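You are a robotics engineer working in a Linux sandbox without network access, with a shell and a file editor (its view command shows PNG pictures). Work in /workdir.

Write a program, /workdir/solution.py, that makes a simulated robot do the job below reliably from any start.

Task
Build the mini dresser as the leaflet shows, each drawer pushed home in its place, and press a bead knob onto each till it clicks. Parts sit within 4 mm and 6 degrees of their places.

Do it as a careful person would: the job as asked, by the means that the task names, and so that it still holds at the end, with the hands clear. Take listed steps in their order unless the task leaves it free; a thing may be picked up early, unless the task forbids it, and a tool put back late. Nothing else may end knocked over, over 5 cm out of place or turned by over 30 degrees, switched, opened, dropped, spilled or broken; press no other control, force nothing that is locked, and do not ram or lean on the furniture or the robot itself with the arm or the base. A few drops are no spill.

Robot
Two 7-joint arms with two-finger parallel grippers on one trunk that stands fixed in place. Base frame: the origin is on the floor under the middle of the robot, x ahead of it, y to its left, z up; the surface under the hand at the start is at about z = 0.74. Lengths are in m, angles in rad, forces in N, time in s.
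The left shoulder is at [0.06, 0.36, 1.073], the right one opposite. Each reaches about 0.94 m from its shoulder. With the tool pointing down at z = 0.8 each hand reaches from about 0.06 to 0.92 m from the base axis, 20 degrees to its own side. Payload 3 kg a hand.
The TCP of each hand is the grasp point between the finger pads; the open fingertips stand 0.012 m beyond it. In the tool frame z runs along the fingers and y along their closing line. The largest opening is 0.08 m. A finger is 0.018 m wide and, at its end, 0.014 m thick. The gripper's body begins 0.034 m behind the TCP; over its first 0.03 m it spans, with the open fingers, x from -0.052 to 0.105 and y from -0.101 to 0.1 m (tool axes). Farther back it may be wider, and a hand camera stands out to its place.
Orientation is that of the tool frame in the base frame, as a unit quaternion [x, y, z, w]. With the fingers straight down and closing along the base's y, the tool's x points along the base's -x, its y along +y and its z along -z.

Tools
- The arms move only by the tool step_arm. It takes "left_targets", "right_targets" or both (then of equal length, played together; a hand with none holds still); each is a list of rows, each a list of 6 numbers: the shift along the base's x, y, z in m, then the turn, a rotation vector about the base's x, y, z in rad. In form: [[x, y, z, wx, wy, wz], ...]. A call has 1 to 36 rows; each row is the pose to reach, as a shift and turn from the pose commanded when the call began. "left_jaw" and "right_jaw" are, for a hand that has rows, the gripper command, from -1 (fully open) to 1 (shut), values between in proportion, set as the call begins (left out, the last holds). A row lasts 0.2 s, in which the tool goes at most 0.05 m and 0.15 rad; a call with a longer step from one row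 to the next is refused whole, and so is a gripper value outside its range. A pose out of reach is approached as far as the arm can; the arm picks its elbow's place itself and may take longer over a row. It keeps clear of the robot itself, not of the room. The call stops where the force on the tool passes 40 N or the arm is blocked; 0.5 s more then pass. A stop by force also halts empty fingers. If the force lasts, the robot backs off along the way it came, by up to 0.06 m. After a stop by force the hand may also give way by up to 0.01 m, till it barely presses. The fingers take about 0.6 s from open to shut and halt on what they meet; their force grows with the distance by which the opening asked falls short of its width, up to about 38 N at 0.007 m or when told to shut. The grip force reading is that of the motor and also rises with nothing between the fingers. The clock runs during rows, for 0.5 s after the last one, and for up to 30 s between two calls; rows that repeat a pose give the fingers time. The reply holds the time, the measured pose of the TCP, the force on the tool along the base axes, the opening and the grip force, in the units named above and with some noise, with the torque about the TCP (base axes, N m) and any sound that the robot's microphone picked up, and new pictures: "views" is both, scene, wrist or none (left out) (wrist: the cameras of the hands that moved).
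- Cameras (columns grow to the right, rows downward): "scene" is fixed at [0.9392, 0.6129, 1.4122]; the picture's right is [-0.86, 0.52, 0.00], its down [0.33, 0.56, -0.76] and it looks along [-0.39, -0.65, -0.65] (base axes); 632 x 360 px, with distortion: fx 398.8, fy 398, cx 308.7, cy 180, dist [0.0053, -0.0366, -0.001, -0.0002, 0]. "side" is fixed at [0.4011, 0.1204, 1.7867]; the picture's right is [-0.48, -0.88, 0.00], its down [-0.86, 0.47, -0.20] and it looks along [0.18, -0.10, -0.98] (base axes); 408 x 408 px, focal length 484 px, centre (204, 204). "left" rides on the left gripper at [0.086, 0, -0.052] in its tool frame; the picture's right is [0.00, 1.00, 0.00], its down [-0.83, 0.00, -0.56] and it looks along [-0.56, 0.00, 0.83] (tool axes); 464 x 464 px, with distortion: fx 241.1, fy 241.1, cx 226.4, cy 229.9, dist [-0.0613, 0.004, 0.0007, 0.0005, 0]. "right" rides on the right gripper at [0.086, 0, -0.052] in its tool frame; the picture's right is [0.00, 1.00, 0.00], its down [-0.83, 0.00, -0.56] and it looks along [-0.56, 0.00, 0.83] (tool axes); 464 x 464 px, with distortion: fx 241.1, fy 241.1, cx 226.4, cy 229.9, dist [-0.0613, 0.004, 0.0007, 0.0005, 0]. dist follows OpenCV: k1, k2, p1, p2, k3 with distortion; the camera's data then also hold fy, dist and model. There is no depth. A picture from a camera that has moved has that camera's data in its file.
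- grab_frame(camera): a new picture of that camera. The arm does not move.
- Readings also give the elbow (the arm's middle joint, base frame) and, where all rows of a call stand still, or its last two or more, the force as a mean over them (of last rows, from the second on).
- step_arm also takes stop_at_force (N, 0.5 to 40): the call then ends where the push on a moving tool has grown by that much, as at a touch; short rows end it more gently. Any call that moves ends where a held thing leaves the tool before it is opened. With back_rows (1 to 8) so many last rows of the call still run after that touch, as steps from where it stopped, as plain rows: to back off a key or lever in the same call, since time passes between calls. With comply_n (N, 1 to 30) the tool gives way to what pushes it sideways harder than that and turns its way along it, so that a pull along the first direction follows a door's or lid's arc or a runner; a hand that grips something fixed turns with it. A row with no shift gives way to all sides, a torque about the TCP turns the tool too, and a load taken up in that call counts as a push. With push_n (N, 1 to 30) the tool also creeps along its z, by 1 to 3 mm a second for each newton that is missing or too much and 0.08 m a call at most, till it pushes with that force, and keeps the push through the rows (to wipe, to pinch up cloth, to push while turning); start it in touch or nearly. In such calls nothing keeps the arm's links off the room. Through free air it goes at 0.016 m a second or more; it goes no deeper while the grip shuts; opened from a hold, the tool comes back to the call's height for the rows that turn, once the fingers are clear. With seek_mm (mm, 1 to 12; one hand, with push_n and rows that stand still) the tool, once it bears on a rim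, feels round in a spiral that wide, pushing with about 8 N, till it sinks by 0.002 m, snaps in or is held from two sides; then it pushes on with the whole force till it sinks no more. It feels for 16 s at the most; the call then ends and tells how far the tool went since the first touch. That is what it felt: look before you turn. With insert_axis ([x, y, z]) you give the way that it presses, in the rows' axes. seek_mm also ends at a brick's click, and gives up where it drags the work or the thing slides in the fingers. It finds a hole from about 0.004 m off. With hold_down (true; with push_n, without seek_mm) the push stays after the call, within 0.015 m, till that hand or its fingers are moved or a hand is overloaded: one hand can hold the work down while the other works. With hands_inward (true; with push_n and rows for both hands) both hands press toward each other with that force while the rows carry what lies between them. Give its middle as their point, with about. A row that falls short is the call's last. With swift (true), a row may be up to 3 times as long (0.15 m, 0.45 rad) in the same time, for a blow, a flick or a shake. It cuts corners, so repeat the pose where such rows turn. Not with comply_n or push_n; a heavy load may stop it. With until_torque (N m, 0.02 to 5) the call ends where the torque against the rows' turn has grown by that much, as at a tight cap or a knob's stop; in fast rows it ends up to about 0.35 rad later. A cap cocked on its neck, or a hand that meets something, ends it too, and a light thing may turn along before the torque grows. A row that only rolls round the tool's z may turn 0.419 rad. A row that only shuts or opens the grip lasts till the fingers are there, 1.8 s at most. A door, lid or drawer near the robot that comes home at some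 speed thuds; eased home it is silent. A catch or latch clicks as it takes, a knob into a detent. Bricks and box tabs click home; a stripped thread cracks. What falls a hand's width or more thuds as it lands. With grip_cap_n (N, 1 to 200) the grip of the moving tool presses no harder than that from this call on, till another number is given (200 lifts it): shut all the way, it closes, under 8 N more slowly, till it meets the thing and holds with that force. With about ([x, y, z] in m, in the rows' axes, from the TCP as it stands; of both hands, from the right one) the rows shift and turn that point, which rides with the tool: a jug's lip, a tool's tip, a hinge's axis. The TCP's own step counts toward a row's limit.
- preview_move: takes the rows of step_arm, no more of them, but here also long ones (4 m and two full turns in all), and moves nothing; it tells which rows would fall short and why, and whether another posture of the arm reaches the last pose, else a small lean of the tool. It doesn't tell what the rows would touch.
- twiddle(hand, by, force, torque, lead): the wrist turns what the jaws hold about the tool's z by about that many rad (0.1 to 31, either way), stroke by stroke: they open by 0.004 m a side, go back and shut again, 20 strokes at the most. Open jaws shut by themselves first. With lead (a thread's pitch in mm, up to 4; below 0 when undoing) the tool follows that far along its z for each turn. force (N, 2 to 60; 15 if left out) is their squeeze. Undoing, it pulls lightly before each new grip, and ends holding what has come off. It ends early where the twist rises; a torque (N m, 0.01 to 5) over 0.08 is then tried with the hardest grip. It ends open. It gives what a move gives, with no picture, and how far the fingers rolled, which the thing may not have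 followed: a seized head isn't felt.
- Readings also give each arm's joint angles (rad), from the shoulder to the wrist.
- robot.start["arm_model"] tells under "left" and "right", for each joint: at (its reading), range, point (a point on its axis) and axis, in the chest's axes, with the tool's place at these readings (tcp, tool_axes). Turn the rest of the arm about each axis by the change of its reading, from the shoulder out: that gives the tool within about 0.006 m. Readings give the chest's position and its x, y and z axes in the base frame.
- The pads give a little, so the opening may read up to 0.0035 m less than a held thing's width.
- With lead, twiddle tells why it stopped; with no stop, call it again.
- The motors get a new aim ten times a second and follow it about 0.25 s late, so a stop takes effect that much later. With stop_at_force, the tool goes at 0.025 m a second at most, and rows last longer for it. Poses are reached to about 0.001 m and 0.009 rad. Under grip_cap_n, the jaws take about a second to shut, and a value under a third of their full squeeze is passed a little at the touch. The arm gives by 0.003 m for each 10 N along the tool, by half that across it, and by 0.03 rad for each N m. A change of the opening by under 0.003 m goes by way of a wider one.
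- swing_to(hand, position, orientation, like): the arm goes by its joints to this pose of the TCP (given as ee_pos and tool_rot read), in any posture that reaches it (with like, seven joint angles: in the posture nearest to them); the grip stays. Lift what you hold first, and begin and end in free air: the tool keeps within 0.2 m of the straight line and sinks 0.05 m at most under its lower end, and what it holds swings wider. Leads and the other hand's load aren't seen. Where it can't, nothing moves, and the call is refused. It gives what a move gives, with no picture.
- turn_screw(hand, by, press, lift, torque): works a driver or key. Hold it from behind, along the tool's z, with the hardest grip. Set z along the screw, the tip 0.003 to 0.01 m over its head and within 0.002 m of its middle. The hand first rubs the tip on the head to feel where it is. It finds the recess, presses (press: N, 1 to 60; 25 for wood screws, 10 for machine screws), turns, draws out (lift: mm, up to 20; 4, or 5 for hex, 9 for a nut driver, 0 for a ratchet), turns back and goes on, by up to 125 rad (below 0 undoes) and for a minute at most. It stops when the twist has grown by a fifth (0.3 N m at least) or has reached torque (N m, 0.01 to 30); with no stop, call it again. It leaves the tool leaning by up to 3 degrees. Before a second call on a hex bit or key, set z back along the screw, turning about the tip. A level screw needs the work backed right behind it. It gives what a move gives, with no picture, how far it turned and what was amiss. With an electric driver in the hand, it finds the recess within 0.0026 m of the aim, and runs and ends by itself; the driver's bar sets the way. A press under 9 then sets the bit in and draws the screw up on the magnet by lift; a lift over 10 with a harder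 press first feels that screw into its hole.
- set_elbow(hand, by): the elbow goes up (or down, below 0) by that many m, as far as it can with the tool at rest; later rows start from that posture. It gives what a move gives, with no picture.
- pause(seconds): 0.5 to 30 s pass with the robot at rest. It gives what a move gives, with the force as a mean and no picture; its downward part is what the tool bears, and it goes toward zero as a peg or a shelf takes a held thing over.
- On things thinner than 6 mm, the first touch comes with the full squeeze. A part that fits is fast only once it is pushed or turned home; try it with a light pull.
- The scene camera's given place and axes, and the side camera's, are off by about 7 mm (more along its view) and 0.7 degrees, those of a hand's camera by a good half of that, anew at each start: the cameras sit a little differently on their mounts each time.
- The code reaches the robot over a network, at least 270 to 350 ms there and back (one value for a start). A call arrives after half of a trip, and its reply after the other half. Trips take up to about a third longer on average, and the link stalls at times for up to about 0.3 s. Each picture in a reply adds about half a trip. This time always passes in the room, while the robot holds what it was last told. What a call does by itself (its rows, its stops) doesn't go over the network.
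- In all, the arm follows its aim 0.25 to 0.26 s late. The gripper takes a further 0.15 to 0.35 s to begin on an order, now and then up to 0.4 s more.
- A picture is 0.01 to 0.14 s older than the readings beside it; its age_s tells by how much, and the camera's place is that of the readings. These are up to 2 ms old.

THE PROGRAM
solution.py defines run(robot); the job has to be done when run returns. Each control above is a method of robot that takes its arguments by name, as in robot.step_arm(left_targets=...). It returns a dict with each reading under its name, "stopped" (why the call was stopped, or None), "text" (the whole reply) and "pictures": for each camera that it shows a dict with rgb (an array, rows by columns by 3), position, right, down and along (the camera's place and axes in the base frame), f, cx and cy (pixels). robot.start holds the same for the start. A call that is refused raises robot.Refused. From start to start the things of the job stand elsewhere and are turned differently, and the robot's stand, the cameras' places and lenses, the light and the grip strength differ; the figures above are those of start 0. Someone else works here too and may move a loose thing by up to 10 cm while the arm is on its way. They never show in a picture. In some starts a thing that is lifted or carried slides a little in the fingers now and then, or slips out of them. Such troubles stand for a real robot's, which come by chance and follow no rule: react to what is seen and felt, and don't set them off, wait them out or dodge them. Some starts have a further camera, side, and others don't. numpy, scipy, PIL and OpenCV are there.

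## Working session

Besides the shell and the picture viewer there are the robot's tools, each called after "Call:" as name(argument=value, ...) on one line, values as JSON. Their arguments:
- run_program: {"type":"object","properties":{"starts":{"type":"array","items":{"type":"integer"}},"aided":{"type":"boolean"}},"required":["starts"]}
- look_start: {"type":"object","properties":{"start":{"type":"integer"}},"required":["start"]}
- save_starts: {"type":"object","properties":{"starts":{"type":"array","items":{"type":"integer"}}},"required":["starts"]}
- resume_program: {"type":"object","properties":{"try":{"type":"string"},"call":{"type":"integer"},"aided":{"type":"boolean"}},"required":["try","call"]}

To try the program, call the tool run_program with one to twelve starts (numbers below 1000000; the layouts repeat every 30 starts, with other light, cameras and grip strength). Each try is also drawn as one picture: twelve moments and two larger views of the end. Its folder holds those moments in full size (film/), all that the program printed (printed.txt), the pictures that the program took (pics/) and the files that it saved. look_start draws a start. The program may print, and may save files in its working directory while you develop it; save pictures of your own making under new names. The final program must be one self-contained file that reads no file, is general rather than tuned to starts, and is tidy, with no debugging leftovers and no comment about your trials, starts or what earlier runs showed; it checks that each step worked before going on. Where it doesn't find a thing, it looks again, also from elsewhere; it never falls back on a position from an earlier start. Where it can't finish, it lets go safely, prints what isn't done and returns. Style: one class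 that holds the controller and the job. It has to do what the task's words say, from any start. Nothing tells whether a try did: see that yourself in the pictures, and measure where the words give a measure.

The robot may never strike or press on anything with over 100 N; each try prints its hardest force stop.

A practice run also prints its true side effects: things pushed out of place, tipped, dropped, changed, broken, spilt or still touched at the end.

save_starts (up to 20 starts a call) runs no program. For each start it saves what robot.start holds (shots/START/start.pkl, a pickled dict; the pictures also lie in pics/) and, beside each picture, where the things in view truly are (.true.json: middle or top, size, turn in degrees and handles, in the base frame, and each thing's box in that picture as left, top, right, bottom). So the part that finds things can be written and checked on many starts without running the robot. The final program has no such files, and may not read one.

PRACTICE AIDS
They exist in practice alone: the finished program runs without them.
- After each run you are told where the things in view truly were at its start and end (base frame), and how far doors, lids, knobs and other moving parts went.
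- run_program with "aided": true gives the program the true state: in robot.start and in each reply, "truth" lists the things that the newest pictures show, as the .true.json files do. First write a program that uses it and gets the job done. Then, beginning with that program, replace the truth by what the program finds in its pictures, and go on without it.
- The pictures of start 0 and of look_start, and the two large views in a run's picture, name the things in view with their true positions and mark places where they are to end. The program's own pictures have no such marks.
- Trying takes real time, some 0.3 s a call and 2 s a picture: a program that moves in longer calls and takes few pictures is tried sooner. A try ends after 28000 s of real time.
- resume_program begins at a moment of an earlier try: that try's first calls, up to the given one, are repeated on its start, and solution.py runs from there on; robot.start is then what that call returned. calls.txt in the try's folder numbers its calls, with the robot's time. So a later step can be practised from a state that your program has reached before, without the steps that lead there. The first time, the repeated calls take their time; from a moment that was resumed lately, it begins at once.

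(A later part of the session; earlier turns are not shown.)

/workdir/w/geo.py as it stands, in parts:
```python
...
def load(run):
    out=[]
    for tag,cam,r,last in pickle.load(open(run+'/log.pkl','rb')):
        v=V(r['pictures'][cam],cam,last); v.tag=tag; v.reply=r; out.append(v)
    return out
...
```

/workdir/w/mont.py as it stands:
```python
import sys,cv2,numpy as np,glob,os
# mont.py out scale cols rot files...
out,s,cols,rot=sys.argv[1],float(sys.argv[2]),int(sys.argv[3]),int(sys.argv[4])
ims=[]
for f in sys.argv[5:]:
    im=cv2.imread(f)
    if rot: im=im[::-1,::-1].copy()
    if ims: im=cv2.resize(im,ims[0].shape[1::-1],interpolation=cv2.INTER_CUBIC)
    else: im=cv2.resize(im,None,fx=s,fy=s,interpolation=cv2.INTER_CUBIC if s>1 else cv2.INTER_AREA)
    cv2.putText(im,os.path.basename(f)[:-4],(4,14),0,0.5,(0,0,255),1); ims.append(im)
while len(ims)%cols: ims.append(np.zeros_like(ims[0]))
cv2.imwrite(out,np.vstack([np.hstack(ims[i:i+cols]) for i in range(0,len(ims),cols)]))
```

View /workdir/start0/pics/000_scene.png

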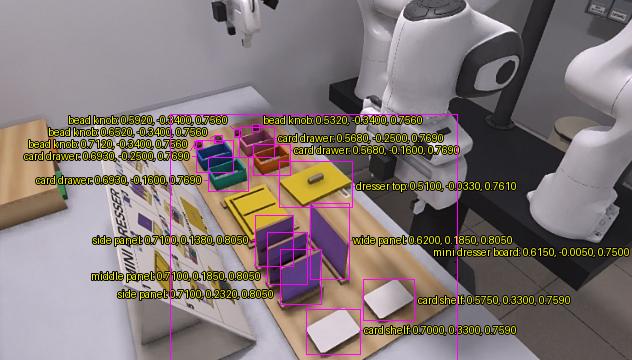

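```bash
cd /workdir/w; ls ../runs/011_start1/pics/*.png | wc -l; python3 mont.py a.png 0.6 6 0 $(ls ../runs/011_start1/pics/*left.png | head -24); python3 mont.py b.png 0.6 6 0 $(ls ../runs/011_start1/pics/*.png | grep -v -e scene -e side | tail -n +20 | head -30); cat ../runs/011_start1/printed.txt | head -120
```

```text
55
O [0.585 0.045 0.   ]
grip 12.0 [-0.0648  0.2194  0.8435] F [-0.6, 0.7, 0.3] w 0.0047 [0.01 0.22 0.15 2.48 0.72 0.49 1.08]
      pan [ 42   1 828] -90/0
  l 23.1 [0.0424 0.0291 0.8615] [ 0.2 -0.9 19.4] [-0.2  0.  -0. ] F [-0.2, 0.0, -0.6] w 0.0047 stopped in row 4 (left hand): TOUCH
down 23.1 [0.0424 0.0291 0.8615] F [-0.2, 0.0, -0.6] w 0.0047 [0.2  0.52 0.24 1.99 0.4  0.54 1.63]
      pan [ 42   0 809] -90/0
grip 37.5 [0.015  0.1422 0.844 ] F [0.4, -1.4, 0.0] w 0.0048 [ 0.28  0.39 -0.03  2.33 -0.65  0.11  0.89]
      pan [ -5 -59 827] -180/0 | pan [ 42   0 809] -90/0
  l 48.6 [-0.0149 -0.062   0.8621] [ 0.2 -0.5 21. ] [ 0.  -0.1  0. ] F [-1.0, 0.1, -0.4] w 0.0048 stopped in row 4 (left hand): TOUCH
down 48.6 [-0.0149 -0.062   0.8621] F [-1.0, 0.1, -0.4] w 0.0048 [ 0.45  0.49  0.18  2.05 -0.75  0.42  1.26]
      pan [ -5 -58 809] -180/0 | pan [ 42   0 809] -90/0
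grip 60.2 [0.0155 0.1905 0.8445] F [0.6, -0.4, 0.3] w 0.0047 [ 0.16  0.36 -0.01  2.37 -0.66  0.07  0.79]
      pan [ -5  -1 825] 0/0 | pan [ -5 -58 809] -180/0 | pan [ 42   0 809] -90/0
  l 73.1 [-0.0145 -0.0009  0.8487] [-0.5 -0.2  8.4] [0. 0. 0.] F [-0.2, 0.3, 0.0] w 0.0047 stopped in row 8 (left hand): TOUCH
down 73.1 [-0.0145 -0.0009  0.8487] F [-0.2, 0.3, 0.0] w 0.0047 [ 0.3   0.45  0.22  2.16 -0.88  0.34  1.3 ]
      pan [ -5   0 809] 0/0 | pan [ -5 -58 809] -180/0 | pan [ 42   0 809] -90/0
grip 85.3 [0.015  0.2376 0.8439] F [-0.2, 2.5, -0.1] w 0.0047 [ 0.03  0.35  0.02  2.4  -0.66  0.05  0.71]
      pan [ -5  57 827] 0/0 | pan [ -5   0 809] 0/0 | pan [ -5 -58 809] -180/0 | pan [ 42   0 809] -90/0
  l 96.5 [-0.0143  0.0602  0.8583] [ 0.1 -0.1 17.7] [ 0.1  0.1 -0.1] F [-1.4, 0.6, -0.7] w 0.0047 stopped in row 4 (left hand): TOUCH
down 96.5 [-0.0143  0.0602  0.8583] F [-1.4, 0.6, -0.7] w 0.0047 [ 0.08  0.38  0.33  2.27 -0.94  0.3   1.24]
      pan [ -5  58 809] 0/0 | pan [ -5  -1 809] 0/0 | pan [ -5 -58 809] -180/0 | pan [ 42   0 809] -90/0
grip 110.1 [-0.1471  0.3351  0.764 ] F [-0.1, 0.6, -0.8] w 0.0537 [-0.18  0.38  0.13  2.83  0.12 -0.27 -0.17]
      she [-96 -29 814] -90/1
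set 122.7 [-0.0654 -0.0309  0.8172] F [0.7, -0.3, 0.6] w 0.0537 [-0.08  0.62  0.7   2.14 -1.07  0.55  1.43]
home 132.3 [-0.0582 -0.0306  0.8208] F [0.6, -1.0, 0.5] w 0.0096 [ 0.01  0.57  0.6   2.16 -1.34  0.49  1.7 ]
      pan [ 42   0 809] -90/0 | she [ -4 -31 812] -90/0
grip 144.5 [-0.0211  0.335   0.7634] F [0.1, -0.2, -0.4] w 0.0536 [-0.1   0.52 -0.03  2.45 -0.5  -0.11  0.37]
      she [-95  30 816] -90/1 | she [ -4 -31 812] -90/0
set 157.2 [-0.0651  0.03    0.8172] F [-0.8, -0.1, -0.9] w 0.0536 [-0.21  0.55  0.7   2.27 -1.21  0.46  1.49]
home 165.3 [-0.0577  0.0304  0.8197] F [0.1, -0.3, 0.4] w 0.0093 [-0.15  0.52  0.63  2.26 -1.45  0.43  1.72]
      pan [ 42   0 809] -90/0 | she [ -3  30 812] -90/0 | she [ -4 -31 812] -90/0
      top [-176  143  761] -91/0
grip 178.6 [-0.1755  0.1428  0.7737] F [-0.5, 0.0, -0.5] w 0.0436 [ 0.1   0.32  0.24  2.7  -0.51  0.16  0.82]
      pan [ -5  58 809] 0/0 | pan [ -5   0 809] 0/0 | pan [ -5 -58 809] -180/0 | pan [ 42   0 809] -90/0 | top [ -1  -1 886] -91/0
  l 190.7 [-1.000e-04 -7.000e-04  8.841e-01] [0.  0.3 2.1] [ 0.1 -0.  -0. ] F [-0.6, -0.4, 0.5] w 0.0436 stopped in row 11 (left hand): TOUCH
down 190.7 [-1.000e-04 -7.000e-04  8.841e-01] F [-0.6, -0.4, 0.5] w 0.0436 [ 0.06  0.5   0.5   1.97 -0.34  0.76  0.76]
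      pan [ 42   0 809] -90/0 | top [  0  -1 872] -91/0
      dra [-117 -245  769] -90/90 | dra [   8 -155  769] -90/90 | dra [-117 -155  769] -90/90 | dra [   8 -245  769] -90/90
grip 209.7 [-0.1164 -0.2445  0.7736] F [-0.2, 0.4, 0.1] w 0.0513 [ 0.32  0.36  0.04  2.56 -0.07  0.22  0.42]
  r 217.7 [-1.597e-01 -3.000e-04  7.738e-01] [0.9 0.7 3.8] [-0.1 -0.  -0.1] F [-0.4, 0.0, 0.1] w 0.0513 stopped in row 5 (right hand): TOUCH
      dra [-160   -1  769] -90/90
grip 232.4 [-1.949e-01 -6.000e-04  7.726e-01] F [-0.5, 0.4, -0.3] w 0.0535 [ 0.59  0.41  0.23  2.48 -2.    0.63 -0.44]
      dra [-106   30  790] -90/90
in 240.5 [-0.063   0.0309  0.7932] F [0.9, -0.2, -0.2] w 0.0535 [ 0.44  0.48  0.11  2.25 -2.09  0.43 -0.61]
  l 255.0 [-0.0626  0.0304  0.7912] [-3.1  0.2  0.7] [-0.   0.   0.1] F [0.6, 0.3, 0.1] w 0.007 stopped in row 6 (left hand): TOUCH
home 255.0 [-0.0626  0.0304  0.7912] F [0.6, 0.3, 0.1] w 0.007 [ 0.44  0.48  0.12  2.25 -2.08  0.44 -0.62]
      pan [ 42   0 809] -90/0 | top [  1  -1 872] -90/0 | dra [ -9  30 787] -90/90
      dra [ -9  30 787] -90/90 | dra [   8 -155  769] -90/90 | dra [-117 -155  769] -90/90 | dra [   8 -245  769] -90/90
  r 262.7 [ 0.0091 -0.1548  0.8339] [ 1.1  0.2 40.9] [0.7 0.  0. ] F [-0.2, -2.2, 3.5] w 0.0795 stopped in row 2 (right hand): the force on the tool passed its limit at 40 N (the readings are from after the stop)
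  r 264.4 [ 0.0135 -0.1501  0.8259] [ 5.5  4.9 48.9] [ 7.  -1.3  1.1] F [1.2, 0.9, 0.9] w 0.0795 stopped in row 5 (right hand): the force on the tool passed its limit at 49 N (the readings are from after the stop)
  r 265.6 [ 0.0165 -0.1517  0.8245] [ 8.5  3.3 51.5] [ 6.8 -1.8  1.4] F [0.2, -1.3, 2.7] w 0.0795 stopped in row 2 (right hand): the force on the tool passed its limit at 45 N (the readings are from after the stop)
grip 268.4 [ 0.0162 -0.152   0.8254] F [-0.5, -0.5, 4.4] w 0.0 [0.29 0.51 0.13 2.09 0.05 0.48 0.35]
      dra [ -9  31 787] -90/90
grip 292.6 [-1.949e-01 -1.000e-04  7.726e-01] F [0.0, -0.3, 0.4] w 0.0 [ 0.54  0.42  0.28  2.48 -2.    0.64 -0.46]
      dra [ -9  31 787] -90/90
in 300.8 [-0.0628 -0.0306  0.7936] F [-0.3, -1.1, -0.1] w 0.0 [ 0.45  0.55  0.21  2.16 -1.9   0.5  -0.76]
home 315.4 [-0.0597 -0.0306  0.7895] F [-0.2, 0.5, -0.2] w 0.008 [ 0.45  0.56  0.2   2.14 -1.9   0.5  -0.76]
      pan [ 42   1 809] -90/0 | top [  1   0 872] -90/0 | dra [ -9  31 787] -90/90
      dra [ -9  31 787] -90/90 | dra [   8 -155  769] -90/90 | dra [-117 -155  769] -90/90 | dra [   8 -245  769] -90/90
grip 327.8 [-0.117  -0.1554  0.7732] F [-0.2, 0.1, 0.6] w 0.0516 [ 0.47  0.43  0.06  2.44 -0.08  0.28  0.6 ]
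  r 335.4 [-0.1596  0.0012  0.7731] [0.2 0.  2.7] [-0.   0.1  0. ] F [0.1, -0.7, -0.4] w 0.0516 stopped in row 5 (right hand): TOUCH
  r 338.9 [-0.1611  0.0018  0.8518] [-1.5  0.6 -1.3] [ 0.1 -0.2 -0.1] F [-0.1, 0.6, -0.8] w 0.0798 stopped in row 2 (left hand): the force on the tool passed its limit at 40 N (the readings are from after the stop)
      dra [ -9  31 787] -90/90 | dra [-159    1  769] -90/90
grip 351.8 [-0.1958  0.      0.7727] F [-0.9, -0.4, 0.0] w 0.0535 [ 0.49  0.42  0.33  2.48 -2.01  0.66 -0.46]
      dra [ -9  31 787] -90/90 | dra [-105   31  839] -89/90
in 360.2 [-0.0624  0.0307  0.8421] F [-0.1, -0.3, -0.1] w 0.0535 [ 0.33  0.36  0.21  2.31 -1.95  0.41 -0.8 ]
home 375.4 [-0.0603  0.0305  0.8394] F [-0.4, 0.4, -0.4] w 0.0074 [ 0.33  0.37  0.21  2.3  -1.95  0.43 -0.78]
      pan [ 42   1 809] -90/0 | top [  1   0 872] -90/0 | dra [ -9  31 787] -90/90 | dra [ -7  30 836] -90/90
      dra [ -9  31 787] -90/90 | dra [   8 -155  769] -90/90 | dra [ -7  30 836] -90/90 | dra [   8 -245  769] -90/90
grip 387.3 [ 0.0084 -0.2455  0.773 ] F [0.2, 1.0, 0.4] w 0.0517 [ 0.35  0.56 -0.06  2.17  0.06  0.42  0.24]
  r 396.0 [-0.1601  0.0009  0.7731] [0.4 0.4 4.4] [0. 0. 0.] F [0.7, -0.1, 0.0] w 0.0516 stopped in row 4 (right hand): TOUCH
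      dra [ -9  31 787] -90/90 | dra [ -7  30 836] -90/90 | dra [-160    1  769] -90/90
grip 410.4 [-1.950e-01  6.000e-04  7.725e-01] F [0.2, -0.1, 0.3] w 0.0536 [ 0.44  0.43  0.37  2.48 -2.02  0.67 -0.47]
      dra [ -9  31 787] -90/90 | dra [ -7  30 836] -90/90 | dra [-107  -29  838] -90/90
in 418.8 [-0.0616 -0.0298  0.8408] F [1.3, -0.5, -0.9] w 0.0536 [ 0.35  0.44  0.3   2.21 -1.8   0.51 -0.89]
home 433.9 [-0.0593 -0.03    0.8389] F [0.5, 0.8, 0.5] w 0.007 [ 0.35  0.44  0.3   2.2  -1.79  0.5  -0.9 ]
      pan [ 42   1 809] -90/0 | top [  1   0 872] -90/0 | dra [ -9  31 787] -90/90 | dra [ -7  30 836] -90/90 | dra [ -7 -29 836] -90/90
      kno [  27 -335  756] -90/90 | kno [ -33 -335  756] -90/90 | kno [ -93 -335  756] -90/90 | kno [-153 -335  756] -90/90
grip 445.6 [-0.1516 -0.3343  0.7619] F [-0.3, 0.1, -0.3] w 0.0162 [ 0.33  0.33 -0.08  2.73  0.23  0.08  0.02]
  r 453.9 [-0.1572  0.0009  0.7616] [0.8 0.3 3.3] [0.  0.1 0. ] F [-0.5, -0.1, -0.3] w 0.0162 stopped in row 5 (right hand): TOUCH
      dra [ -9  31 787] -90/90 | dra [ -7  30 836] -90/90 | dra [ -7 -29 836] -90/90 | kno [-160    1  756] -90/90
grip 467.9 [-1.663e-01 -1.000e-04  7.652e-01] F [0.0, 0.8, 0.3] w 0.0161 [ 0.42  0.48  0.35  2.42 -2.05  0.66 -0.5 ]
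      kno [-65  30 787] -90/90
  l 473.9 [-0.0665  0.0292  0.795 ] [-3.5 -1.   0. ] [-0.   0.  -0.1] F [0.9, 0.6, -0.3] w 0.0161 stopped in row 4 (left hand): TOUCH
    [-65.6  29.7 795. ] [0.1, -0.6, 0.6] 
    [-65.6  29.7 795. ] [0.0, -0.3, -0.2] 
    [-64.7  30.  795.1] [-0.1, -0.5, 0.3] 
    [-63.4  29.3 794.9] [0.2, 0.2, 0.1] 
    [-62.5  29.5 795.1] [0.4, 0.4, 0.9] 
    [-61.8  29.9 794.8] [-0.9, -1.2, 2.4] 
    [-60.   29.5 795. ] [-2.0, 0.8, 0.0] 
    [-59.7  29.7 794.8] [-2.0, 0.0, 2.2] 
      pan [ 42   1 809] -90/0 | top [  1   0 872] -90/0 | kno [-53  30 786] -90/90 | pli [  1   0 757] -90/0
      top [  1   0 872] -90/0 | kno [-54  30 787] -89/91
      kno [  27 -335  756] -90/90 | kno [ -33 -335  756] -90/90 | kno [ -93 -335  756] -90/90 | kno [-54  30 787] -89/91
grip 501.0 [-0.0913 -0.3359  0.7623] F [-0.1, -0.3, -0.1] w 0.0164 [ 0.37  0.41 -0.15  2.54  0.29  0.21 -0.06]
  r 509.9 [-0.1559 -0.0009  0.7617] [-0.3  0.4  2.9] [0. 0. 0.] F [0.0, -0.5, 0.5] w 0.0164 stopped in row 5 (right hand): TOUCH
      dra [ -6  30 787] -90/90 | dra [ -6  30 836] -90/90 | dra [ -6 -29 836] -90/90 | kno [-158   -1  756] -90/90 | kno [-54  30 787] -89/91
grip 525.4 [-0.1673 -0.0008  0.7644] F [0.2, 0.3, 0.8] w 0.0163 [ 0.39  0.48  0.37  2.42 -2.05  0.66 -0.5 ]
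      kno [-62 -30 787] -90/90 | kno [-54  30 787] -89/91
    [-61.6 -29.2 793.7] [0.1, 0.5, -0.2] 
    [-60.6 -28.8 793.9] [0.7, -0.5, 0.4] 
    [-59.2 -29.6 793.8] [-0.3, -0.7, 0.4] 
    [-58.2 -29.2 794.9] [0.4, 0.2, -0.2] 
    [-57.2 -29.  794. ] [-0.7, 0.5, 0.1] 
    [-56.7 -29.6 793.9] [-0.1, -0.1, -0.7] 
    [-55.2 -29.1 794.3] [0.1, 0.0, -0.3] 
    [-54.3 -28.8 794.2] [0.3, 0.2, 0.4] 
      pan [ 42   1 809] -90/0 | top [  1   0 872] -90/0 | kno [-44 -29 787] -90/90 | kno [-54  30 787] -89/91 | pli [  1   0 757] -90/0
      top [  0   0 872] -91/0 | kno [-45 -28 774] -91/90 | kno [-55  32 787] -92/91
      kno [  27 -335  756] -90/90 | kno [ -33 -335  756] -90/90 | kno [-45 -28 774] -91/90 | kno [-55  32 787] -92/91
grip 560.0 [-0.0307 -0.3344  0.7632] F [0.5, -0.6, -0.5] w 0.0163 [ 0.43  0.51 -0.23  2.35  0.37  0.31 -0.13]
  r 568.9 [-1.586e-01  2.000e-04  7.639e-01] [0.5 0.  4.7] [-0.2 -0.   0. ] F [-1.1, -0.3, 0.8] w 0.0163 stopped in row 4 (right hand): TOUCH
      dra [ -7  31 787] -91/90 | dra [ -7  31 836] -91/90 | dra [ -8 -29 836] -90/90 | kno [-161    0  756] -90/90 | kno [-45 -28 774] -91/90 | kno [-55  32 787] -92/91
grip 582.9 [-1.663e-01 -5.000e-04  7.638e-01] F [0.4, -0.8, -0.2] w 0.0161 [ 0.37  0.49  0.39  2.42 -2.06  0.68 -0.49]
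      kno [-67  30 837] -90/90 | kno [-45 -28 774] -91/90 | kno [-55  32 787] -92/91
    [-62.7  30.1 844. ] [-1.3, -0.6, 0.4] 
    [-62.   30.8 844.1] [-2.8, 0.2, 0.1] 
    [-61.2  30.1 844.4] [-2.5, -0.2, 0.3] 
    [-61.   29.7 844.1] [-3.3, 1.0, 1.2] 
```

View /workdir/w/a.png

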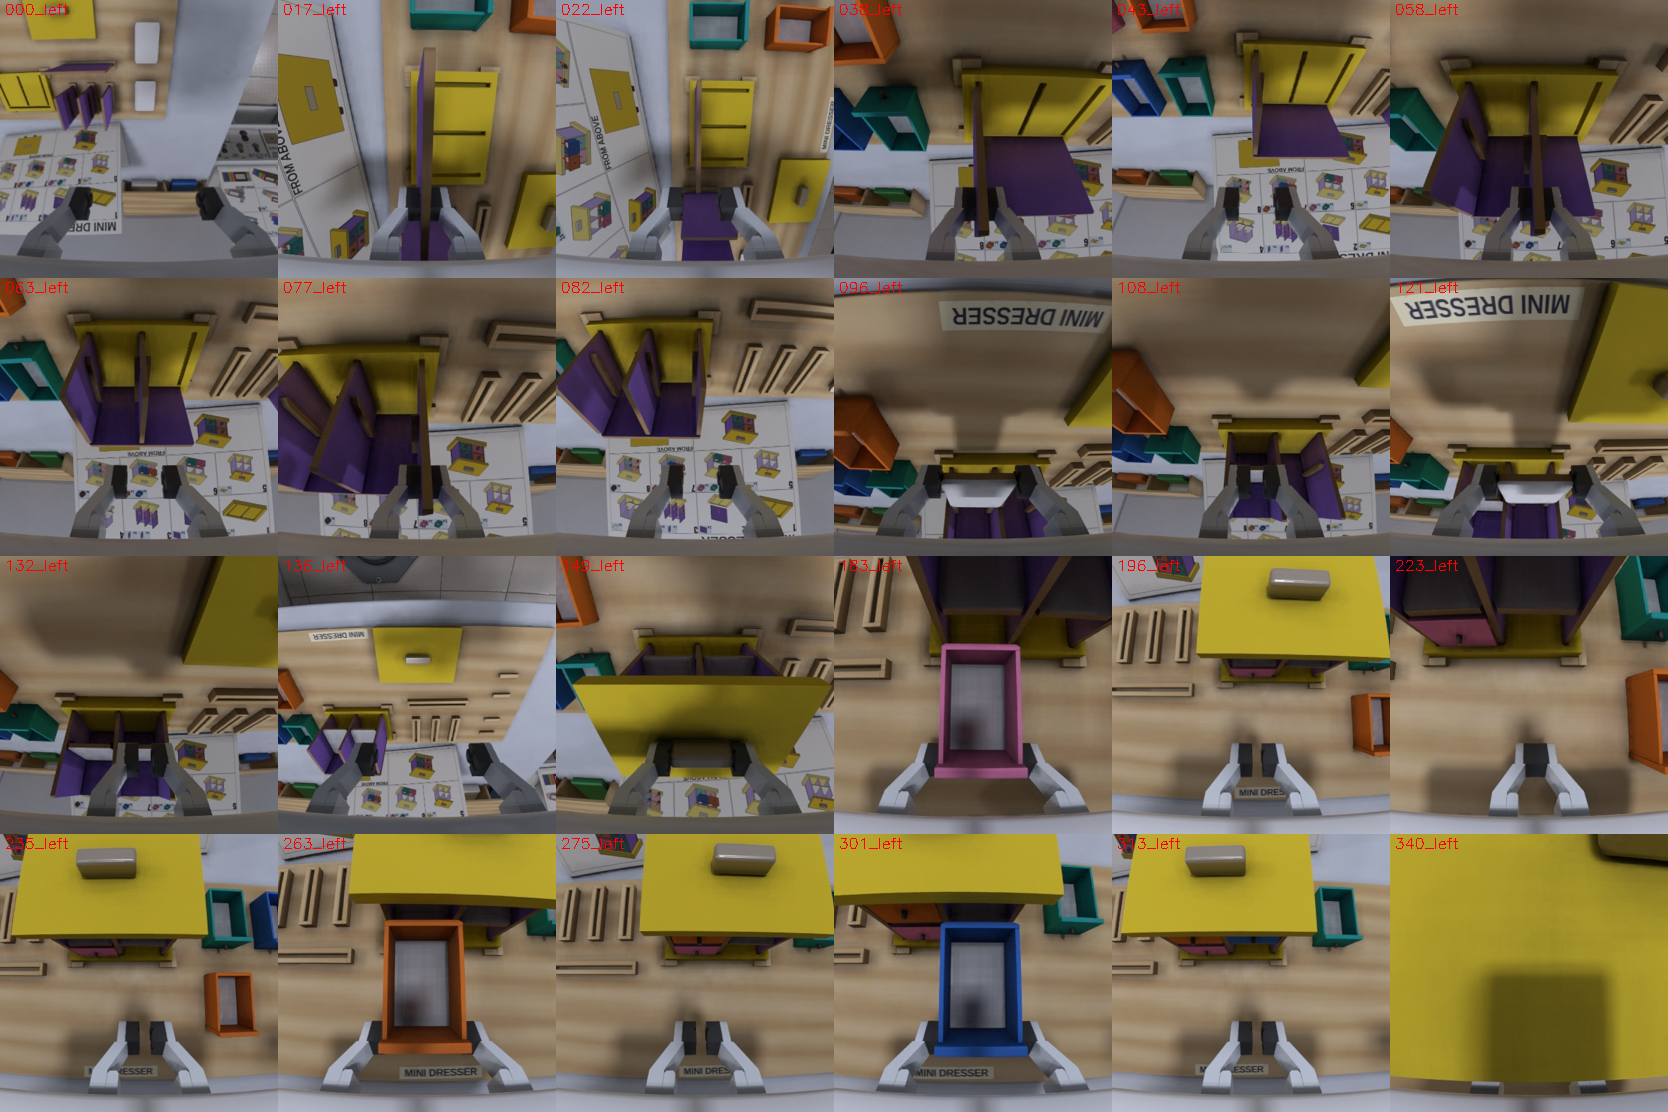

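```bash
cd /workdir/w; grep -h "^grip" ../runs/011_start2/printed.txt | sed -n 5,14p; grep -n swing ../runs/011_start2/calls.txt | cut -c1-300; python3 - <<'E'
import pickle
L=pickle.load(open('../runs/011_start1/log.pkl','rb'))
print(L[0][3]['text']); print(L[1][3].keys()); print(L[0][2]['text'])
D=pickle.load(open('../shots/0/start.pkl','rb'))
print(D.keys())
import numpy as np
from scipy.spatial.transform import Rotation as Rot
for s in range(0,30,3):
    D=pickle.load(open('../shots/%d/start.pkl'%s,'rb'))
    for h in('left','right'):
        p=D['pictures'][h]; R=Rot.from_quat(D[h+'_tool_rot']).as_matrix()
        print(s,h,D[h+'_ee_pos'],D[h+'_tool_rot'],((np.array(p['position'])-D[h+'_ee_pos'])@R).round(4),(np.array(p['along'])@R).round(4),p['f'],p['rgb'].shape,np.round(p['dist'][:2],3))
E
cat ../runs/004_start0/solution.py | tail -40; grep -h "commanded" -r ../runs/*/printed.txt | head -3
```

```text
grip 109.6 [-0.1473  0.3358  0.763 ] F [0.1, -0.9, 0.3] w 0.0536 [-0.1   0.31  0.04  2.93  0.02 -0.21 -0.09]
grip 144.9 [-0.0217  0.3363  0.7632] F [0.3, 0.3, -0.1] w 0.0532 [-0.17  0.47  0.2   2.62  0.44 -0.22 -0.44]
grip 181.8 [-0.1969  0.0803  0.7736] F [0.3, 0.6, -0.3] w 0.0434 [ 0.72  0.26 -0.01  2.8   0.02  0.08  0.63]
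grip 218.7 [-0.1174 -0.2454  0.7738] F [0.5, 0.1, -0.4] w 0.0517 [ 0.31  0.3   0.07  2.71 -0.16  0.13  0.53]
grip 241.7 [-0.1957  0.0008  0.7717] F [0.1, 0.7, 0.2] w 0.0536 [-1.16 -0.7   2.16  2.46 -2.04  0.09  0.09]
grip 278.9 [ 0.0161 -0.1517  0.8261] F [-0.6, -0.5, 3.9] w 0.0 [ 0.24  0.42  0.22  2.26 -0.02  0.39  0.42]
grip 302.5 [-1.938e-01  2.000e-04  7.730e-01] F [0.0, 0.0, -0.4] w 0.0 [-1.16 -0.71  2.15  2.45 -2.02  0.08  0.08]
grip 338.6 [-0.1174 -0.1555  0.7733] F [-0.3, 0.4, 0.6] w 0.0517 [ 0.44  0.37  0.13  2.57 -0.19  0.21  0.74]
grip 361.1 [-1.949e-01  6.000e-04  7.717e-01] F [0.2, 0.3, -0.4] w 0.0534 [-1.14 -0.73  2.14  2.44 -2.05  0.06  0.13]
grip 397.1 [ 0.0084 -0.2448  0.7741] F [-0.3, -0.3, 0.3] w 0.0517 [ 0.28  0.47  0.03  2.33 -0.03  0.34  0.34]
128:128 208.9 s swing_to
time_s: 20.9
left_ee_pos: [0.6272, 0.075, 0.8671]
left_tool_rot: [-0.695, 0.698, -0.124, -0.12]
left_wrist_force: [0.5, -0.9, 0.3]
left_ft_torque: [0.01, 0.02, -0.01]
left_gripper_width: 0.0047
left_grasp_force: 25.1
left_joint angles: [0.201, 0.503, 0.236, 1.993, 0.4, 0.548, 1.637]
left_elbow: [0.2744, 0.2979, 1.3095]
right_ee_pos: [0.4343, -0.3063, 0.9982]
right_tool_rot: [0.0, 1.0, 0.0, 0.001]
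right_wrist_force: [-0.4, 0.1, -0.3]
right_ft_torque: [-0.01, 0.0, 0.02]
right_gripper_width: 0.08
right_grasp_force: 0.1
right_joint angles: [0.206, -0.422, -0.065, 2.709, -0.037, 0.853, 0.169]
right_elbow: [0.0097, -0.3748, 1.3942]
left joints allow a turn about the tool's z of: [6.283, -0.524]
chest position: [-0.0, -0.0, 1.073]
chest axes: [[1.0, 0.0, 0.0], [0.0, 1.0, 0.0], [0.0, 0.0, 1.0]]
dict_keys(['stopped', 'text', 'time_s', 'left_ee_pos', 'left_tool_rot', 'left_wrist_force', 'left_ft_torque', 'left_gripper_width', 'left_grasp_force', 'left_joint angles', 'left_elbow', 'right_ee_pos', 'right_tool_rot', 'right_wrist_force', 'right_ft_torque', 'right_gripper_width', 'right_grasp_force', 'right_joint angles', 'right_elbow', "left joints allow a turn about the tool's z of", 'chest position', 'chest axes', 'truth', 'pictures'])
taken
dict_keys(['stopped', 'text', 'time_s', 'left_ee_pos', 'left_tool_rot', 'left_wrist_force', 'left_ft_torque', 'left_gripper_width', 'left_grasp_force', 'left_joint angles', 'left_elbow', 'right_ee_pos', 'right_tool_rot', 'right_wrist_force', 'right_ft_torque', 'right_gripper_width', 'right_grasp_force', 'right_joint angles', 'right_elbow', 'chest position', 'chest axes', 'pictures', 'arm_model'])
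0 left [0.5558, 0.2785, 0.9912] [0.0, 1.0, 0.0, 0.0] [ 0.0861 -0.0002 -0.0518] [-5.621e-01  8.000e-04  8.270e-01] 241.1 (464, 464, 3) [-0.061  0.004]
0 right [0.5717, -0.3062, 1.0527] [0.0, 1.0, 0.0, 0.0] [ 0.0857  0.0003 -0.052 ] [-0.562   0.0011  0.8272] 241.1 (464, 464, 3) [-0.061  0.004]
3 left [0.5635, 0.2334, 0.9942] [0.0, 1.0, 0.0, 0.0] [ 0.0864 -0.0004 -0.0516] [-5.615e-01  1.000e-04  8.275e-01] 241.1 (464, 464, 3) [-0.061  0.004]
3 right [0.6776, -0.1701, 0.9987] [0.0, 1.0, 0.0, 0.0] [ 0.0862 -0.0006 -0.0515] [-5.614e-01 -1.000e-04  8.275e-01] 241.1 (464, 464, 3) [-0.061  0.004]
6 left [0.448, 0.3181, 1.0048] [0.0, 1.0, 0.0, 0.0] [ 0.0863 -0.0002 -0.0518] [-0.5616  0.0009  0.8274] 241.1 (464, 464, 3) [-0.061  0.004]
6 right [0.6699, -0.1528, 1.0512] [0.0, 1.0, 0.0, 0.0] [ 0.0865  0.0005 -0.0517] [-5.617e-01  8.000e-04  8.273e-01] 241.1 (464, 464, 3) [-0.061  0.004]
9 left [0.5345, 0.2747, 1.0] [0.0, 1.0, 0.0, 0.0] [ 0.0866 -0.0003 -0.052 ] [-5.629e-01  7.000e-04  8.266e-01] 241.1 (464, 464, 3) [-0.061  0.004]
9 right [0.58, -0.2841, 1.0591] [0.0, 1.0, 0.0, 0.0] [ 0.0871 -0.0006 -0.0511] [-5.630e-01  4.000e-04  8.265e-01] 241.1 (464, 464, 3) [-0.061  0.004]
12 left [0.4794, 0.356, 1.0907] [0.0, 1.0, 0.0, 0.0] [ 0.0863  0.     -0.0521] [-5.628e-01  2.000e-04  8.266e-01] 241.1 (464, 464, 3) [-0.061  0.004]
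12 right [0.6177, -0.117, 1.0348] [0.0, 1.0, 0.0, 0.0] [ 0.086   0.0004 -0.0516] [-5.629e-01  1.000e-04  8.265e-01] 241.1 (464, 464, 3) [-0.061  0.004]
15 left [0.505, 0.2048, 1.0486] [0.0, 1.0, 0.0, 0.0] [ 0.0863  0.     -0.0521] [-5.609e-01  1.000e-04  8.279e-01] 241.1 (464, 464, 3) [-0.061  0.004]
15 right [0.481, -0.2238, 0.9989] [0.0, 1.0, 0.0, 0.0] [ 0.0859 -0.0004 -0.0519] [-0.5615  0.001   0.8275] 241.1 (464, 464, 3) [-0.061  0.004]
18 left [0.5899, 0.3401, 1.0953] [0.0, 1.0, 0.0, 0.0] [ 0.0864  0.0003 -0.0516] [-5.632e-01 -7.000e-04  8.264e-01] 241.1 (464, 464, 3) [-0.061  0.004]
18 right [0.6242, -0.1247, 1.0101] [0.0, 1.0, 0.0, 0.0] [ 0.0861  0.0002 -0.0515] [-5.627e-01 -7.000e-04  8.266e-01] 241.1 (464, 464, 3) [-0.061  0.004]
21 left [0.5598, 0.2449, 0.9997] [0.0, 1.0, 0.0, 0.0] [ 0.0866  0.     -0.0516] [-5.625e-01 -3.000e-04  8.268e-01] 241.1 (464, 464, 3) [-0.061  0.004]
21 right [0.5393, -0.2558, 1.0113] [0.0, 1.0, 0.0, 0.0] [ 0.0867 -0.0002 -0.0514] [-5.625e-01 -3.000e-04  8.268e-01] 241.1 (464, 464, 3) [-0.061  0.004]
24 left [0.515, 0.2857, 1.0153] [0.0, 1.0, 0.0, 0.0] [ 0.0863  0.0002 -0.052 ] [-5.629e-01  1.000e-04  8.265e-01] 241.1 (464, 464, 3) [-0.061  0.004]
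24 right [0.5481, -0.1661, 1.0702] [0.0, 1.0, 0.0, 0.0] [ 0.0865  0.0005 -0.0516] [-5.630e-01 -1.000e-04  8.265e-01] 241.1 (464, 464, 3) [-0.061  0.004]
27 left [0.4847, 0.282, 1.0492] [0.0, 1.0, 0.0, 0.0] [ 0.0867  0.0001 -0.0517] [-5.625e-01  2.000e-04  8.268e-01] 241.1 (464, 464, 3) [-0.061  0.004]
27 right [0.4892, -0.1767, 1.0635] [0.0, 1.0, 0.0, 0.0] [ 0.087   0.0002 -0.0514] [-5.625e-01  2.000e-04  8.267e-01] 241.1 (464, 464, 3) [-0.061  0.004]
    x.aim('right',H+[0,0,0.0],0.17,ori(90,0,50),hold=1); x.snap('right','hand')
    x.move('right',[0.5,-0.2,1.05])
    # middle panel
    x.move('left',O+[0.025,0.19,0.93],ori(0,0),jaw=0.3)
    x.move('left',O+[0.025,0.19,0.848],hold=1)
    x.move('left',jaw=1,hold=4); x.snap('left','held')
    x.move('left',O+[0.025,0.19,1.02]); x.snap('left','held')
    x.move('left',H,ori(90,0))
    x.aim('right',H+[0,0,-0.045],0.17,ori(90,0,50),hold=1); x.snap('right','panel')
    x.move('left',H,ori(45,0),hold=1); x.snap('right','panel')
    x.move('right',[0.52,-0.1,1.0])
    x.move('left',H,ori(0,0),hold=1)
    x.aim('right',H+[0,0,-0.045],0.2,ori(90,0,50),hold=1); x.snap('right','panel')
    x.move('right',[0.5,-0.2,1.05])
    x.move('left',O+[0.025,0.19,1.02],ori(0,0))
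    x.move('left',O+[0.025,0.19,0.865],hold=1)
    x.move('left',O+[0.025,0.19,0.846],stop_at_force=6)
    x.move('left',jaw=0.3,hold=3)
    x.move('left',O+[0.025,0.19,0.98])
    # top
    x.move('left',[0.51,-0.033,0.9],ori(4,0),jaw=0)
    x.snap('left','top')
    x.move('left',[0.51,-0.033,0.774],hold=1)
    x.move('left',jaw=1,hold=4); x.snap('left','held')
    x.move('left',[0.51,-0.033,0.95])
    x.move('left',H,ori(0,0))
    x.move('left',H,ori(0,0,-75),hold=1)
    x.aim('right',H,0.19,ori(90,0,50),hold=1); x.snap('right','top')
    x.move('left',H,ori(0,0,-45),hold=1); x.snap('right','top')
    x.move('left',H,ori(0,0,-10),hold=1); x.snap('right','top')
    x.move('right',[0.5,-0.25,1.05])
    x.move('left',[0.51,-0.033,0.95],ori(4,0))
    x.move('left',[0.51,-0.033,0.776]); x.move('left',jaw=-1,hold=3)
    x.move('left',[0.51,-0.033,0.95]);x.move('left',[0.45,0.45,1.05])
    # bead from behind
    x.move('right',[0.7,-0.34,0.95],ori(180,0))
    x.aim('right',[0.712,-0.34,0.756],0.115,ori(180,-25),hold=1); x.snap('right','bead')
    x.move('right',[0.7,-0.34,0.9],ori(180,0))
    x.aim('right',[0.693,-0.25,0.77],0.16,ori(180,-10),hold=1); x.snap('right','drawer')
    x.save()
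left -> [0.71  0.185 0.846] err mm [-11.6   7.8  28. ] deg [-0.11 -3.55  0.  ] F [-0.3, 0.0, 0.8] w 0.0038 t 140.8 STOP stopped in row 1 (left hand): the force on the tool changed by as much as was asked; the commanded pose now lies on the row's line, as far along as the tool got
right -> [ 0.38 -0.39  0.8 ] err mm [ -0.3 149.9  -0.5] deg [-0.44  0.48  0.21] F [-0.4, 0.0, 0.1] w 0.08 t 17.6 [-0.89, 0.319, 1.141, 2.869, -2.531, 0.688, -0.517] the right forearm leant on something, up to 73 N | stops so far: 1 | stopped in row 1 (right hand): the arm was blocked (forearm on something outside); the commanded pose is now the measured one
right -> [ 0.55 -0.39  0.8 ] err mm [-141.3  127.3    1.8] deg [-0.68  0.38  0.85] F [0.8, 0.5, -0.4] w 0.08 t 19.7 [-0.859, 0.298, 1.021, 2.803, -2.625, 0.602, -0.513] the right forearm leant on something, up to 45 N | hardest press of base, trunk or arm so far: 36 N | stops so far: 2 | stopped in row 3 (right hand): the arm was blocked (forearm on something outside); the commanded pose is now the measured one
```

```bash
cd /workdir/w; python3 - <<'E'
import pickle,numpy as np
from scipy.spatial.transform import Rotation as Rot
np.set_printoptions(suppress=True,precision=4,linewidth=160)
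for run in('011_start1','011_start3'):
    L=pickle.load(open('../runs/%s/log.pkl'%run,'rb')); A=[]
    for tag,h,r,D in L:
        p=r['pictures'][h]; R=Rot.from_quat(D[h+'_tool_rot']).as_matrix()
        A.append(np.r_[(np.array(p['position'])-D[h+'_ee_pos'])@R*1e3,np.array(p['along'])@R,np.array(p['right'])@R,p['age_s']])
    A=np.array(A); print(A.mean(0),A.std(0)); print(A[:14])
E
sed -n 1,30p ../runs/011_start1/calls.txt | cut -c1-200; ls -la --time-style=full-iso ../runs/011_start*/calls.txt ../runs/011_start*/solution.py
```

```text
[ 86.1644  -0.0381 -51.7098  -0.5624  -0.0003   0.8269   0.0003   1.       0.0006   0.1108] [0.3748 0.3249 0.4029 0.0013 0.0013 0.0009 0.0009 0.     0.0013 0.0093]
[[ 86.3621   0.2039 -51.8356  -0.5608   0.0001   0.828    0.0012   1.       0.0006   0.114 ]
 [ 86.3674  -0.2976 -52.1493  -0.5608   0.0009   0.828    0.0013   1.      -0.0003   0.123 ]
 [ 86.1242  -0.0374 -51.7439  -0.562   -0.0019   0.8271  -0.0008   1.       0.0017   0.122 ]
 [ 86.6289  -0.1343 -51.8204  -0.562   -0.0023   0.8271  -0.0007   1.       0.0023   0.105 ]
 [ 86.475   -0.058  -51.4352  -0.5613  -0.0008   0.8276   0.0004   1.       0.0013   0.114 ]
 [ 86.2433  -0.0565 -51.7762  -0.5611  -0.0008   0.8278  -0.0002   1.       0.0008   0.1   ]
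 [ 86.2165  -0.1    -51.89    -0.5619  -0.0009   0.8271   0.0001   1.       0.0012   0.101 ]
 [ 86.3843  -0.3758 -51.7383  -0.5628  -0.0015   0.8266  -0.0004   1.       0.0015   0.121 ]
 [ 86.2061   0.2171 -51.8586  -0.5619  -0.0014   0.8272  -0.0007   1.       0.0013   0.112 ]
 [ 86.2088  -0.0788 -51.7052  -0.5598   0.0004   0.8287  -0.0005   1.      -0.0008   0.113 ]
 [ 86.3487  -0.1    -51.4882  -0.5617  -0.0001   0.8274   0.0012   1.       0.0009   0.118 ]
 [ 86.7636  -0.4879 -51.8322  -0.5604  -0.0011   0.8283   0.0002   1.       0.0016   0.122 ]
 [ 86.5263   0.1307 -51.6055  -0.5633  -0.0008   0.8264   0.0008   1.       0.0014   0.124 ]
 [ 86.2029   0.1788 -52.001   -0.5612  -0.0008   0.8277  -0.001    1.       0.0002   0.108 ]]
[ 86.3155  -0.1287 -51.8658  -0.5626   0.       0.8267   0.0007   1.       0.0005   0.0345] [0.3628 0.4884 0.3477 0.0018 0.0013 0.0012 0.0009 0.     0.0015 0.0098]
[[ 86.5633  -0.0063 -51.4644  -0.5631   0.0012   0.8264   0.0013   1.      -0.0006   0.042 ]
 [ 86.7097  -0.1395 -52.1557  -0.5623   0.0011   0.8268   0.002    1.      -0.       0.05  ]
 [ 86.4464  -0.3    -51.6595  -0.5619   0.0008   0.8272   0.0008   1.      -0.0005   0.021 ]
 [ 86.455   -0.3716 -52.069   -0.5612   0.0009   0.8277   0.0015   1.      -0.0001   0.038 ]
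 [ 86.4063  -0.2237 -51.958   -0.5608  -0.0003   0.828    0.       1.       0.0002   0.05  ]
 [ 86.4069  -0.3519 -51.7356  -0.5615  -0.       0.8275   0.0007   1.       0.0005   0.045 ]
 [ 86.5345  -0.0799 -51.8967  -0.5608   0.       0.828    0.0007   1.       0.0004   0.025 ]
 [ 86.1295   0.3176 -51.6529  -0.5628   0.0003   0.8266   0.0008   1.       0.0002   0.04  ]
 [ 86.6997  -0.0014 -51.7569  -0.5625   0.0004   0.8268   0.0005   1.      -0.0002   0.05  ]
 [ 86.2677   0.0204 -52.1672  -0.5587  -0.0003   0.8293  -0.0014   1.      -0.0005   0.019 ]
 [ 86.6647  -0.3057 -51.7911  -0.562   -0.0001   0.8272   0.0019   1.       0.0014   0.024 ]
 [ 86.3013  -0.3195 -52.5148  -0.561    0.0011   0.8278   0.0022   1.       0.0002   0.022 ]
 [ 86.1304   0.6099 -51.706   -0.5634  -0.0018   0.8262  -0.0007   1.       0.0016   0.034 ]
 [ 86.5115  -0.0649 -51.6822  -0.5642   0.0004   0.8257   0.0009   1.       0.0002   0.04  ]]
1 1.9 s step_arm
2 4.2 s step_arm
3 6.4 s step_arm
4 7.6 s step_arm
5 8.8 s step_arm
6 10.0 s step_arm
7 12.0 s step_arm
8 13.5 s step_arm
9 15.1 s step_arm
10 17.1 s step_arm
11 18.5 s step_arm
12 19.7 s step_arm
13 20.9 s step_arm
14 21.2 s grab_frame
15 23.1 s step_arm
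16 25.4 s step_arm
17 26.6 s step_arm
18 26.9 s grab_frame
19 29.4 s step_arm
20 31.6 s step_arm
21 32.8 s step_arm
22 34.0 s step_arm
23 35.2 s step_arm
24 37.5 s step_arm
25 38.9 s step_arm
26 40.5 s step_arm
27 42.7 s step_arm
28 44.1 s step_arm
29 45.4 s step_arm
30 46.6 s step_arm
-rw-r--r-- 1 agent agent 8806 1970-01-01 00:00:00.000000000 +0000 ../runs/011_start0/calls.txt
-rw-r--r-- 1 agent agent 9359 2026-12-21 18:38:34.666081339 +0000 ../runs/011_start0/solution.py
-rw-r--r-- 1 agent agent 8912 1970-01-01 00:00:00.000000000 +0000 ../runs/011_start1/calls.txt
-rw-r--r-- 1 agent agent 9359 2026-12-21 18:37:59.014146689 +0000 ../runs/011_start1/solution.py
-rw-r--r-- 1 agent agent 8787 1970-01-01 00:00:00.000000000 +0000 ../runs/011_start2/calls.txt
-rw-r--r-- 1 agent agent 9359 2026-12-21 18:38:35.275513419 +0000 ../runs/011_start2/solution.py
-rw-r--r-- 1 agent agent 8699 1970-01-01 00:00:00.000000000 +0000 ../runs/011_start3/calls.txt
-rw-r--r-- 1 agent agent 9359 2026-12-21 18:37:59.988297621 +0000 ../runs/011_start3/solution.py
-rw-r--r-- 1 agent agent 8804 1970-01-01 00:00:00.000000000 +0000 ../runs/011_start4/calls.txt
-rw-r--r-- 1 agent agent 9359 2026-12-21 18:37:59.111430476 +0000 ../runs/011_start4/solution.py
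-rw-r--r-- 1 agent agent 8893 1970-01-01 00:00:00.000000000 +0000 ../runs/011_start6/calls.txt
-rw-r--r-- 1 agent agent 9359 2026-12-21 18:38:00.154280668 +0000 ../runs/011_start6/solution.py
```

```bash
cd /workdir/w; grep -n -B3 -A4 "left the tool" ../runs/011_start*/printed.txt | cut -c1-330; sed -n 1,25p ../runs/004_start0/solution.py | head -5; grep -n -A22 "^def run" ../runs/004_start0/solution.py; grep -h -i "preview\|would fall" -r ../runs/*/printed.txt | head -5
```

```text
../runs/011_start2/printed.txt-60-  r 346.5 [-1.618e-01 -1.000e-04  7.736e-01] [-0.8  1.3  4.6] [-0.   0.   0.1] F [-0.4, -1.1, 1.1] w 0.0517 stopped in row 5 (right hand): TOUCH
../runs/011_start2/printed.txt-61-      dra [ -6  30 787] -90/90 | dra [-161    0  769] -90/90
../runs/011_start2/printed.txt-62-grip 361.1 [-1.949e-01  6.000e-04  7.717e-01] F [0.2, 0.3, -0.4] w 0.0534 [-1.14 -0.73  2.14  2.44 -2.05  0.06  0.13]
../runs/011_start2/printed.txt:63:  l 365.1 [-0.1435  0.0309  0.8407] [-1.5  0.7 -0.8] [ 0.1 -0.1 -0.2] F [-1.0, -0.4, 0.2] w 0.0001 stopped in row 2 (left hand): the held thing left the tool
../runs/011_start2/printed.txt-64-      dra [ -6  30 787] -90/90 | dra [-124   31  769] -89/90
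../runs/011_start2/printed.txt-65-in 369.8 [-0.0627  0.0302  0.8417] F [-0.5, -0.5, 0.1] w 0.0001 [-1.49 -0.59  2.1   2.29 -2.21 -0.01 -0.1 ]
../runs/011_start2/printed.txt-66-home 385.2 [-0.0597  0.0309  0.8394] F [0.0, 0.2, -0.3] w 0.0079 [-1.53 -0.58  2.14  2.29 -2.22  0.01 -0.1 ]
../runs/011_start2/printed.txt-67-      pan [ 42   1 809] -90/0 | top [  1   0 875] -89/3 | dra [ -6  30 787] -90/90 | dra [-124   31  769] -89/90
--
../runs/011_start6/printed.txt-72-      pan [ 58  24 809] -88/0 | top [  8  29 879] -83/0 | dra [  8  53 787] -87/90 | dra [-135  -34  769] -70/90
../runs/011_start6/printed.txt-73-      dra [  8  53 787] -87/90 | dra [-175  139  769] -90/90 | dra [-135  -34  769] -70/90 | dra [  31 -235  769] -85/90
../runs/011_start6/printed.txt-74-grip 410.6 [ 0.0077 -0.2449  0.7733] F [0.6, 0.0, 0.2] w 0.0554 [ 0.33  0.68  0.01  1.92 -0.01  0.54  0.35]
../runs/011_start6/printed.txt:75:  r 414.5 [-0.1602 -0.2458  0.8401] [-0.2 -0.8  0.1] [ 0.1 -0.3 -0.1] F [0.4, 0.3, 0.4] w 0.0001 stopped in row 5 (right hand): the held thing left the tool
../runs/011_start6/printed.txt-76-  r 420.1 [-0.159   0.0016  0.7762] [-0.1  0.   7.2] [ 0.1  0.  -0. ] F [0.3, 0.7, 0.9] w 0.0001 stopped in row 4 (right hand): TOUCH
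../runs/011_start6/printed.txt-77-      dra [  8  53 787] -87/90 | dra [-123  -66  769] -47/90
../runs/011_start6/printed.txt-78-grip 437.2 [-0.1946 -0.0008  0.773 ] F [0.1, 0.0, 0.4] w 0.0 [ 0.57  0.41  0.07  2.45 -2.18  0.52 -0.39]
../runs/011_start6/printed.txt-79-      dra [  8  53 787] -87/90 | dra [-123  -66  769] -47/90
import numpy as np, pickle
from scipy.spatial.transform import Rotation as Rot
def RV(v): return Rot.from_rotvec(v).as_matrix()
DOWN=np.diag([-1.,1,-1])
def ori(yaw=0,tilt=0,roll=0):
39:def run(robot):
40-    x=X(robot)
41-    O=np.array([0.685,-0.005,0]); P=O+[0,0,0.766]
42-    x.move('left',[0.45,0.45,1.05])
43-    x.move('right',[0.62,-0.05,1.0])
44-    for yaw,tilt,d in[(0,0,0.2),(0,-25,0.16),(0,15,0.2),(60,0,0.2),(90,0,0.17),(150,20,0.2),(180,35,0.2),(180,50,0.17)]:
45-        x.aim('right',P,d,ori(yaw,tilt),hold=1); x.snap('right','cal')
46-    x.move('right',[0.6,-0.1,1.0])
47-    x.move('right',[0.5,-0.3,1.05],ori(90,0))
48-    x.move('left',[0.62,0.05,1.0])
49-    for yaw,tilt,d in[(0,0,0.2),(0,-25,0.16),(0,15,0.2),(-60,0,0.24),(60,0,0.2),(90,0,0.17)]:
50-        x.aim('left',P,d,ori(yaw,tilt),hold=1); x.snap('left','cal')
51-        x.move('left',[0.62,0.05,0.95])
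52-    H=np.array([0.52,0.15,1.02])
53-    x.move('left',H,ori(0,0))
54-    x.aim('right',H+[-0.03,0,0.04],0.3,ori(90,0,50),hold=1); x.snap('right','hand')
55-    x.move('left',H,ori(90,0),hold=1); x.snap('right','hand')
56-    x.move('left',H,ori(45,0),hold=1); x.snap('right','hand')
57-    x.move('left',H,ori(-45,0),hold=1); x.snap('right','hand')
58-    x.move('left',H,ori(-90,0),hold=1); x.snap('right','hand')
59-    x.move('left',H,ori(0,0,-70),hold=1); x.snap('right','hand')
60-    x.move('left',H,ori(0,0),hold=1)
61-    x.aim('right',H+[-0.03,0,0.02],0.23,ori(90,0,50),hold=1); x.snap('right','hand')
PREVIEW [ 0.38  -0.39   0.764] right hand would fall short: row 2 (row 2: the arm would meet the robot's body; short by 0.122 m and 0.0 rad; no clear posture reaches the last pose from here; it does with the tool turned by [0.209, 0.0, 0.175] rad about the base axes) ['stopped', 'text', 'right hand would fall short', 'truth', 'pictures']
PREVIEW [ 0.56  -0.39   0.764] every row is in reach ['stopped', 'text', 'every row is in reach', 'truth', 'pictures']
PREVIEW [ 0.395 -0.3    0.78 ] every row is in reach ['stopped', 'text', 'every row is in reach', 'truth', 'pictures']
PREVIEW [ 0.48  -0.025  0.79 ] every row is in reach ['stopped', 'text', 'every row is in reach', 'truth', 'pictures']
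PREVIEW [ 0.38  -0.24   0.764] every row is in reach ['stopped', 'text', 'every row is in reach', 'truth', 'pictures']
```

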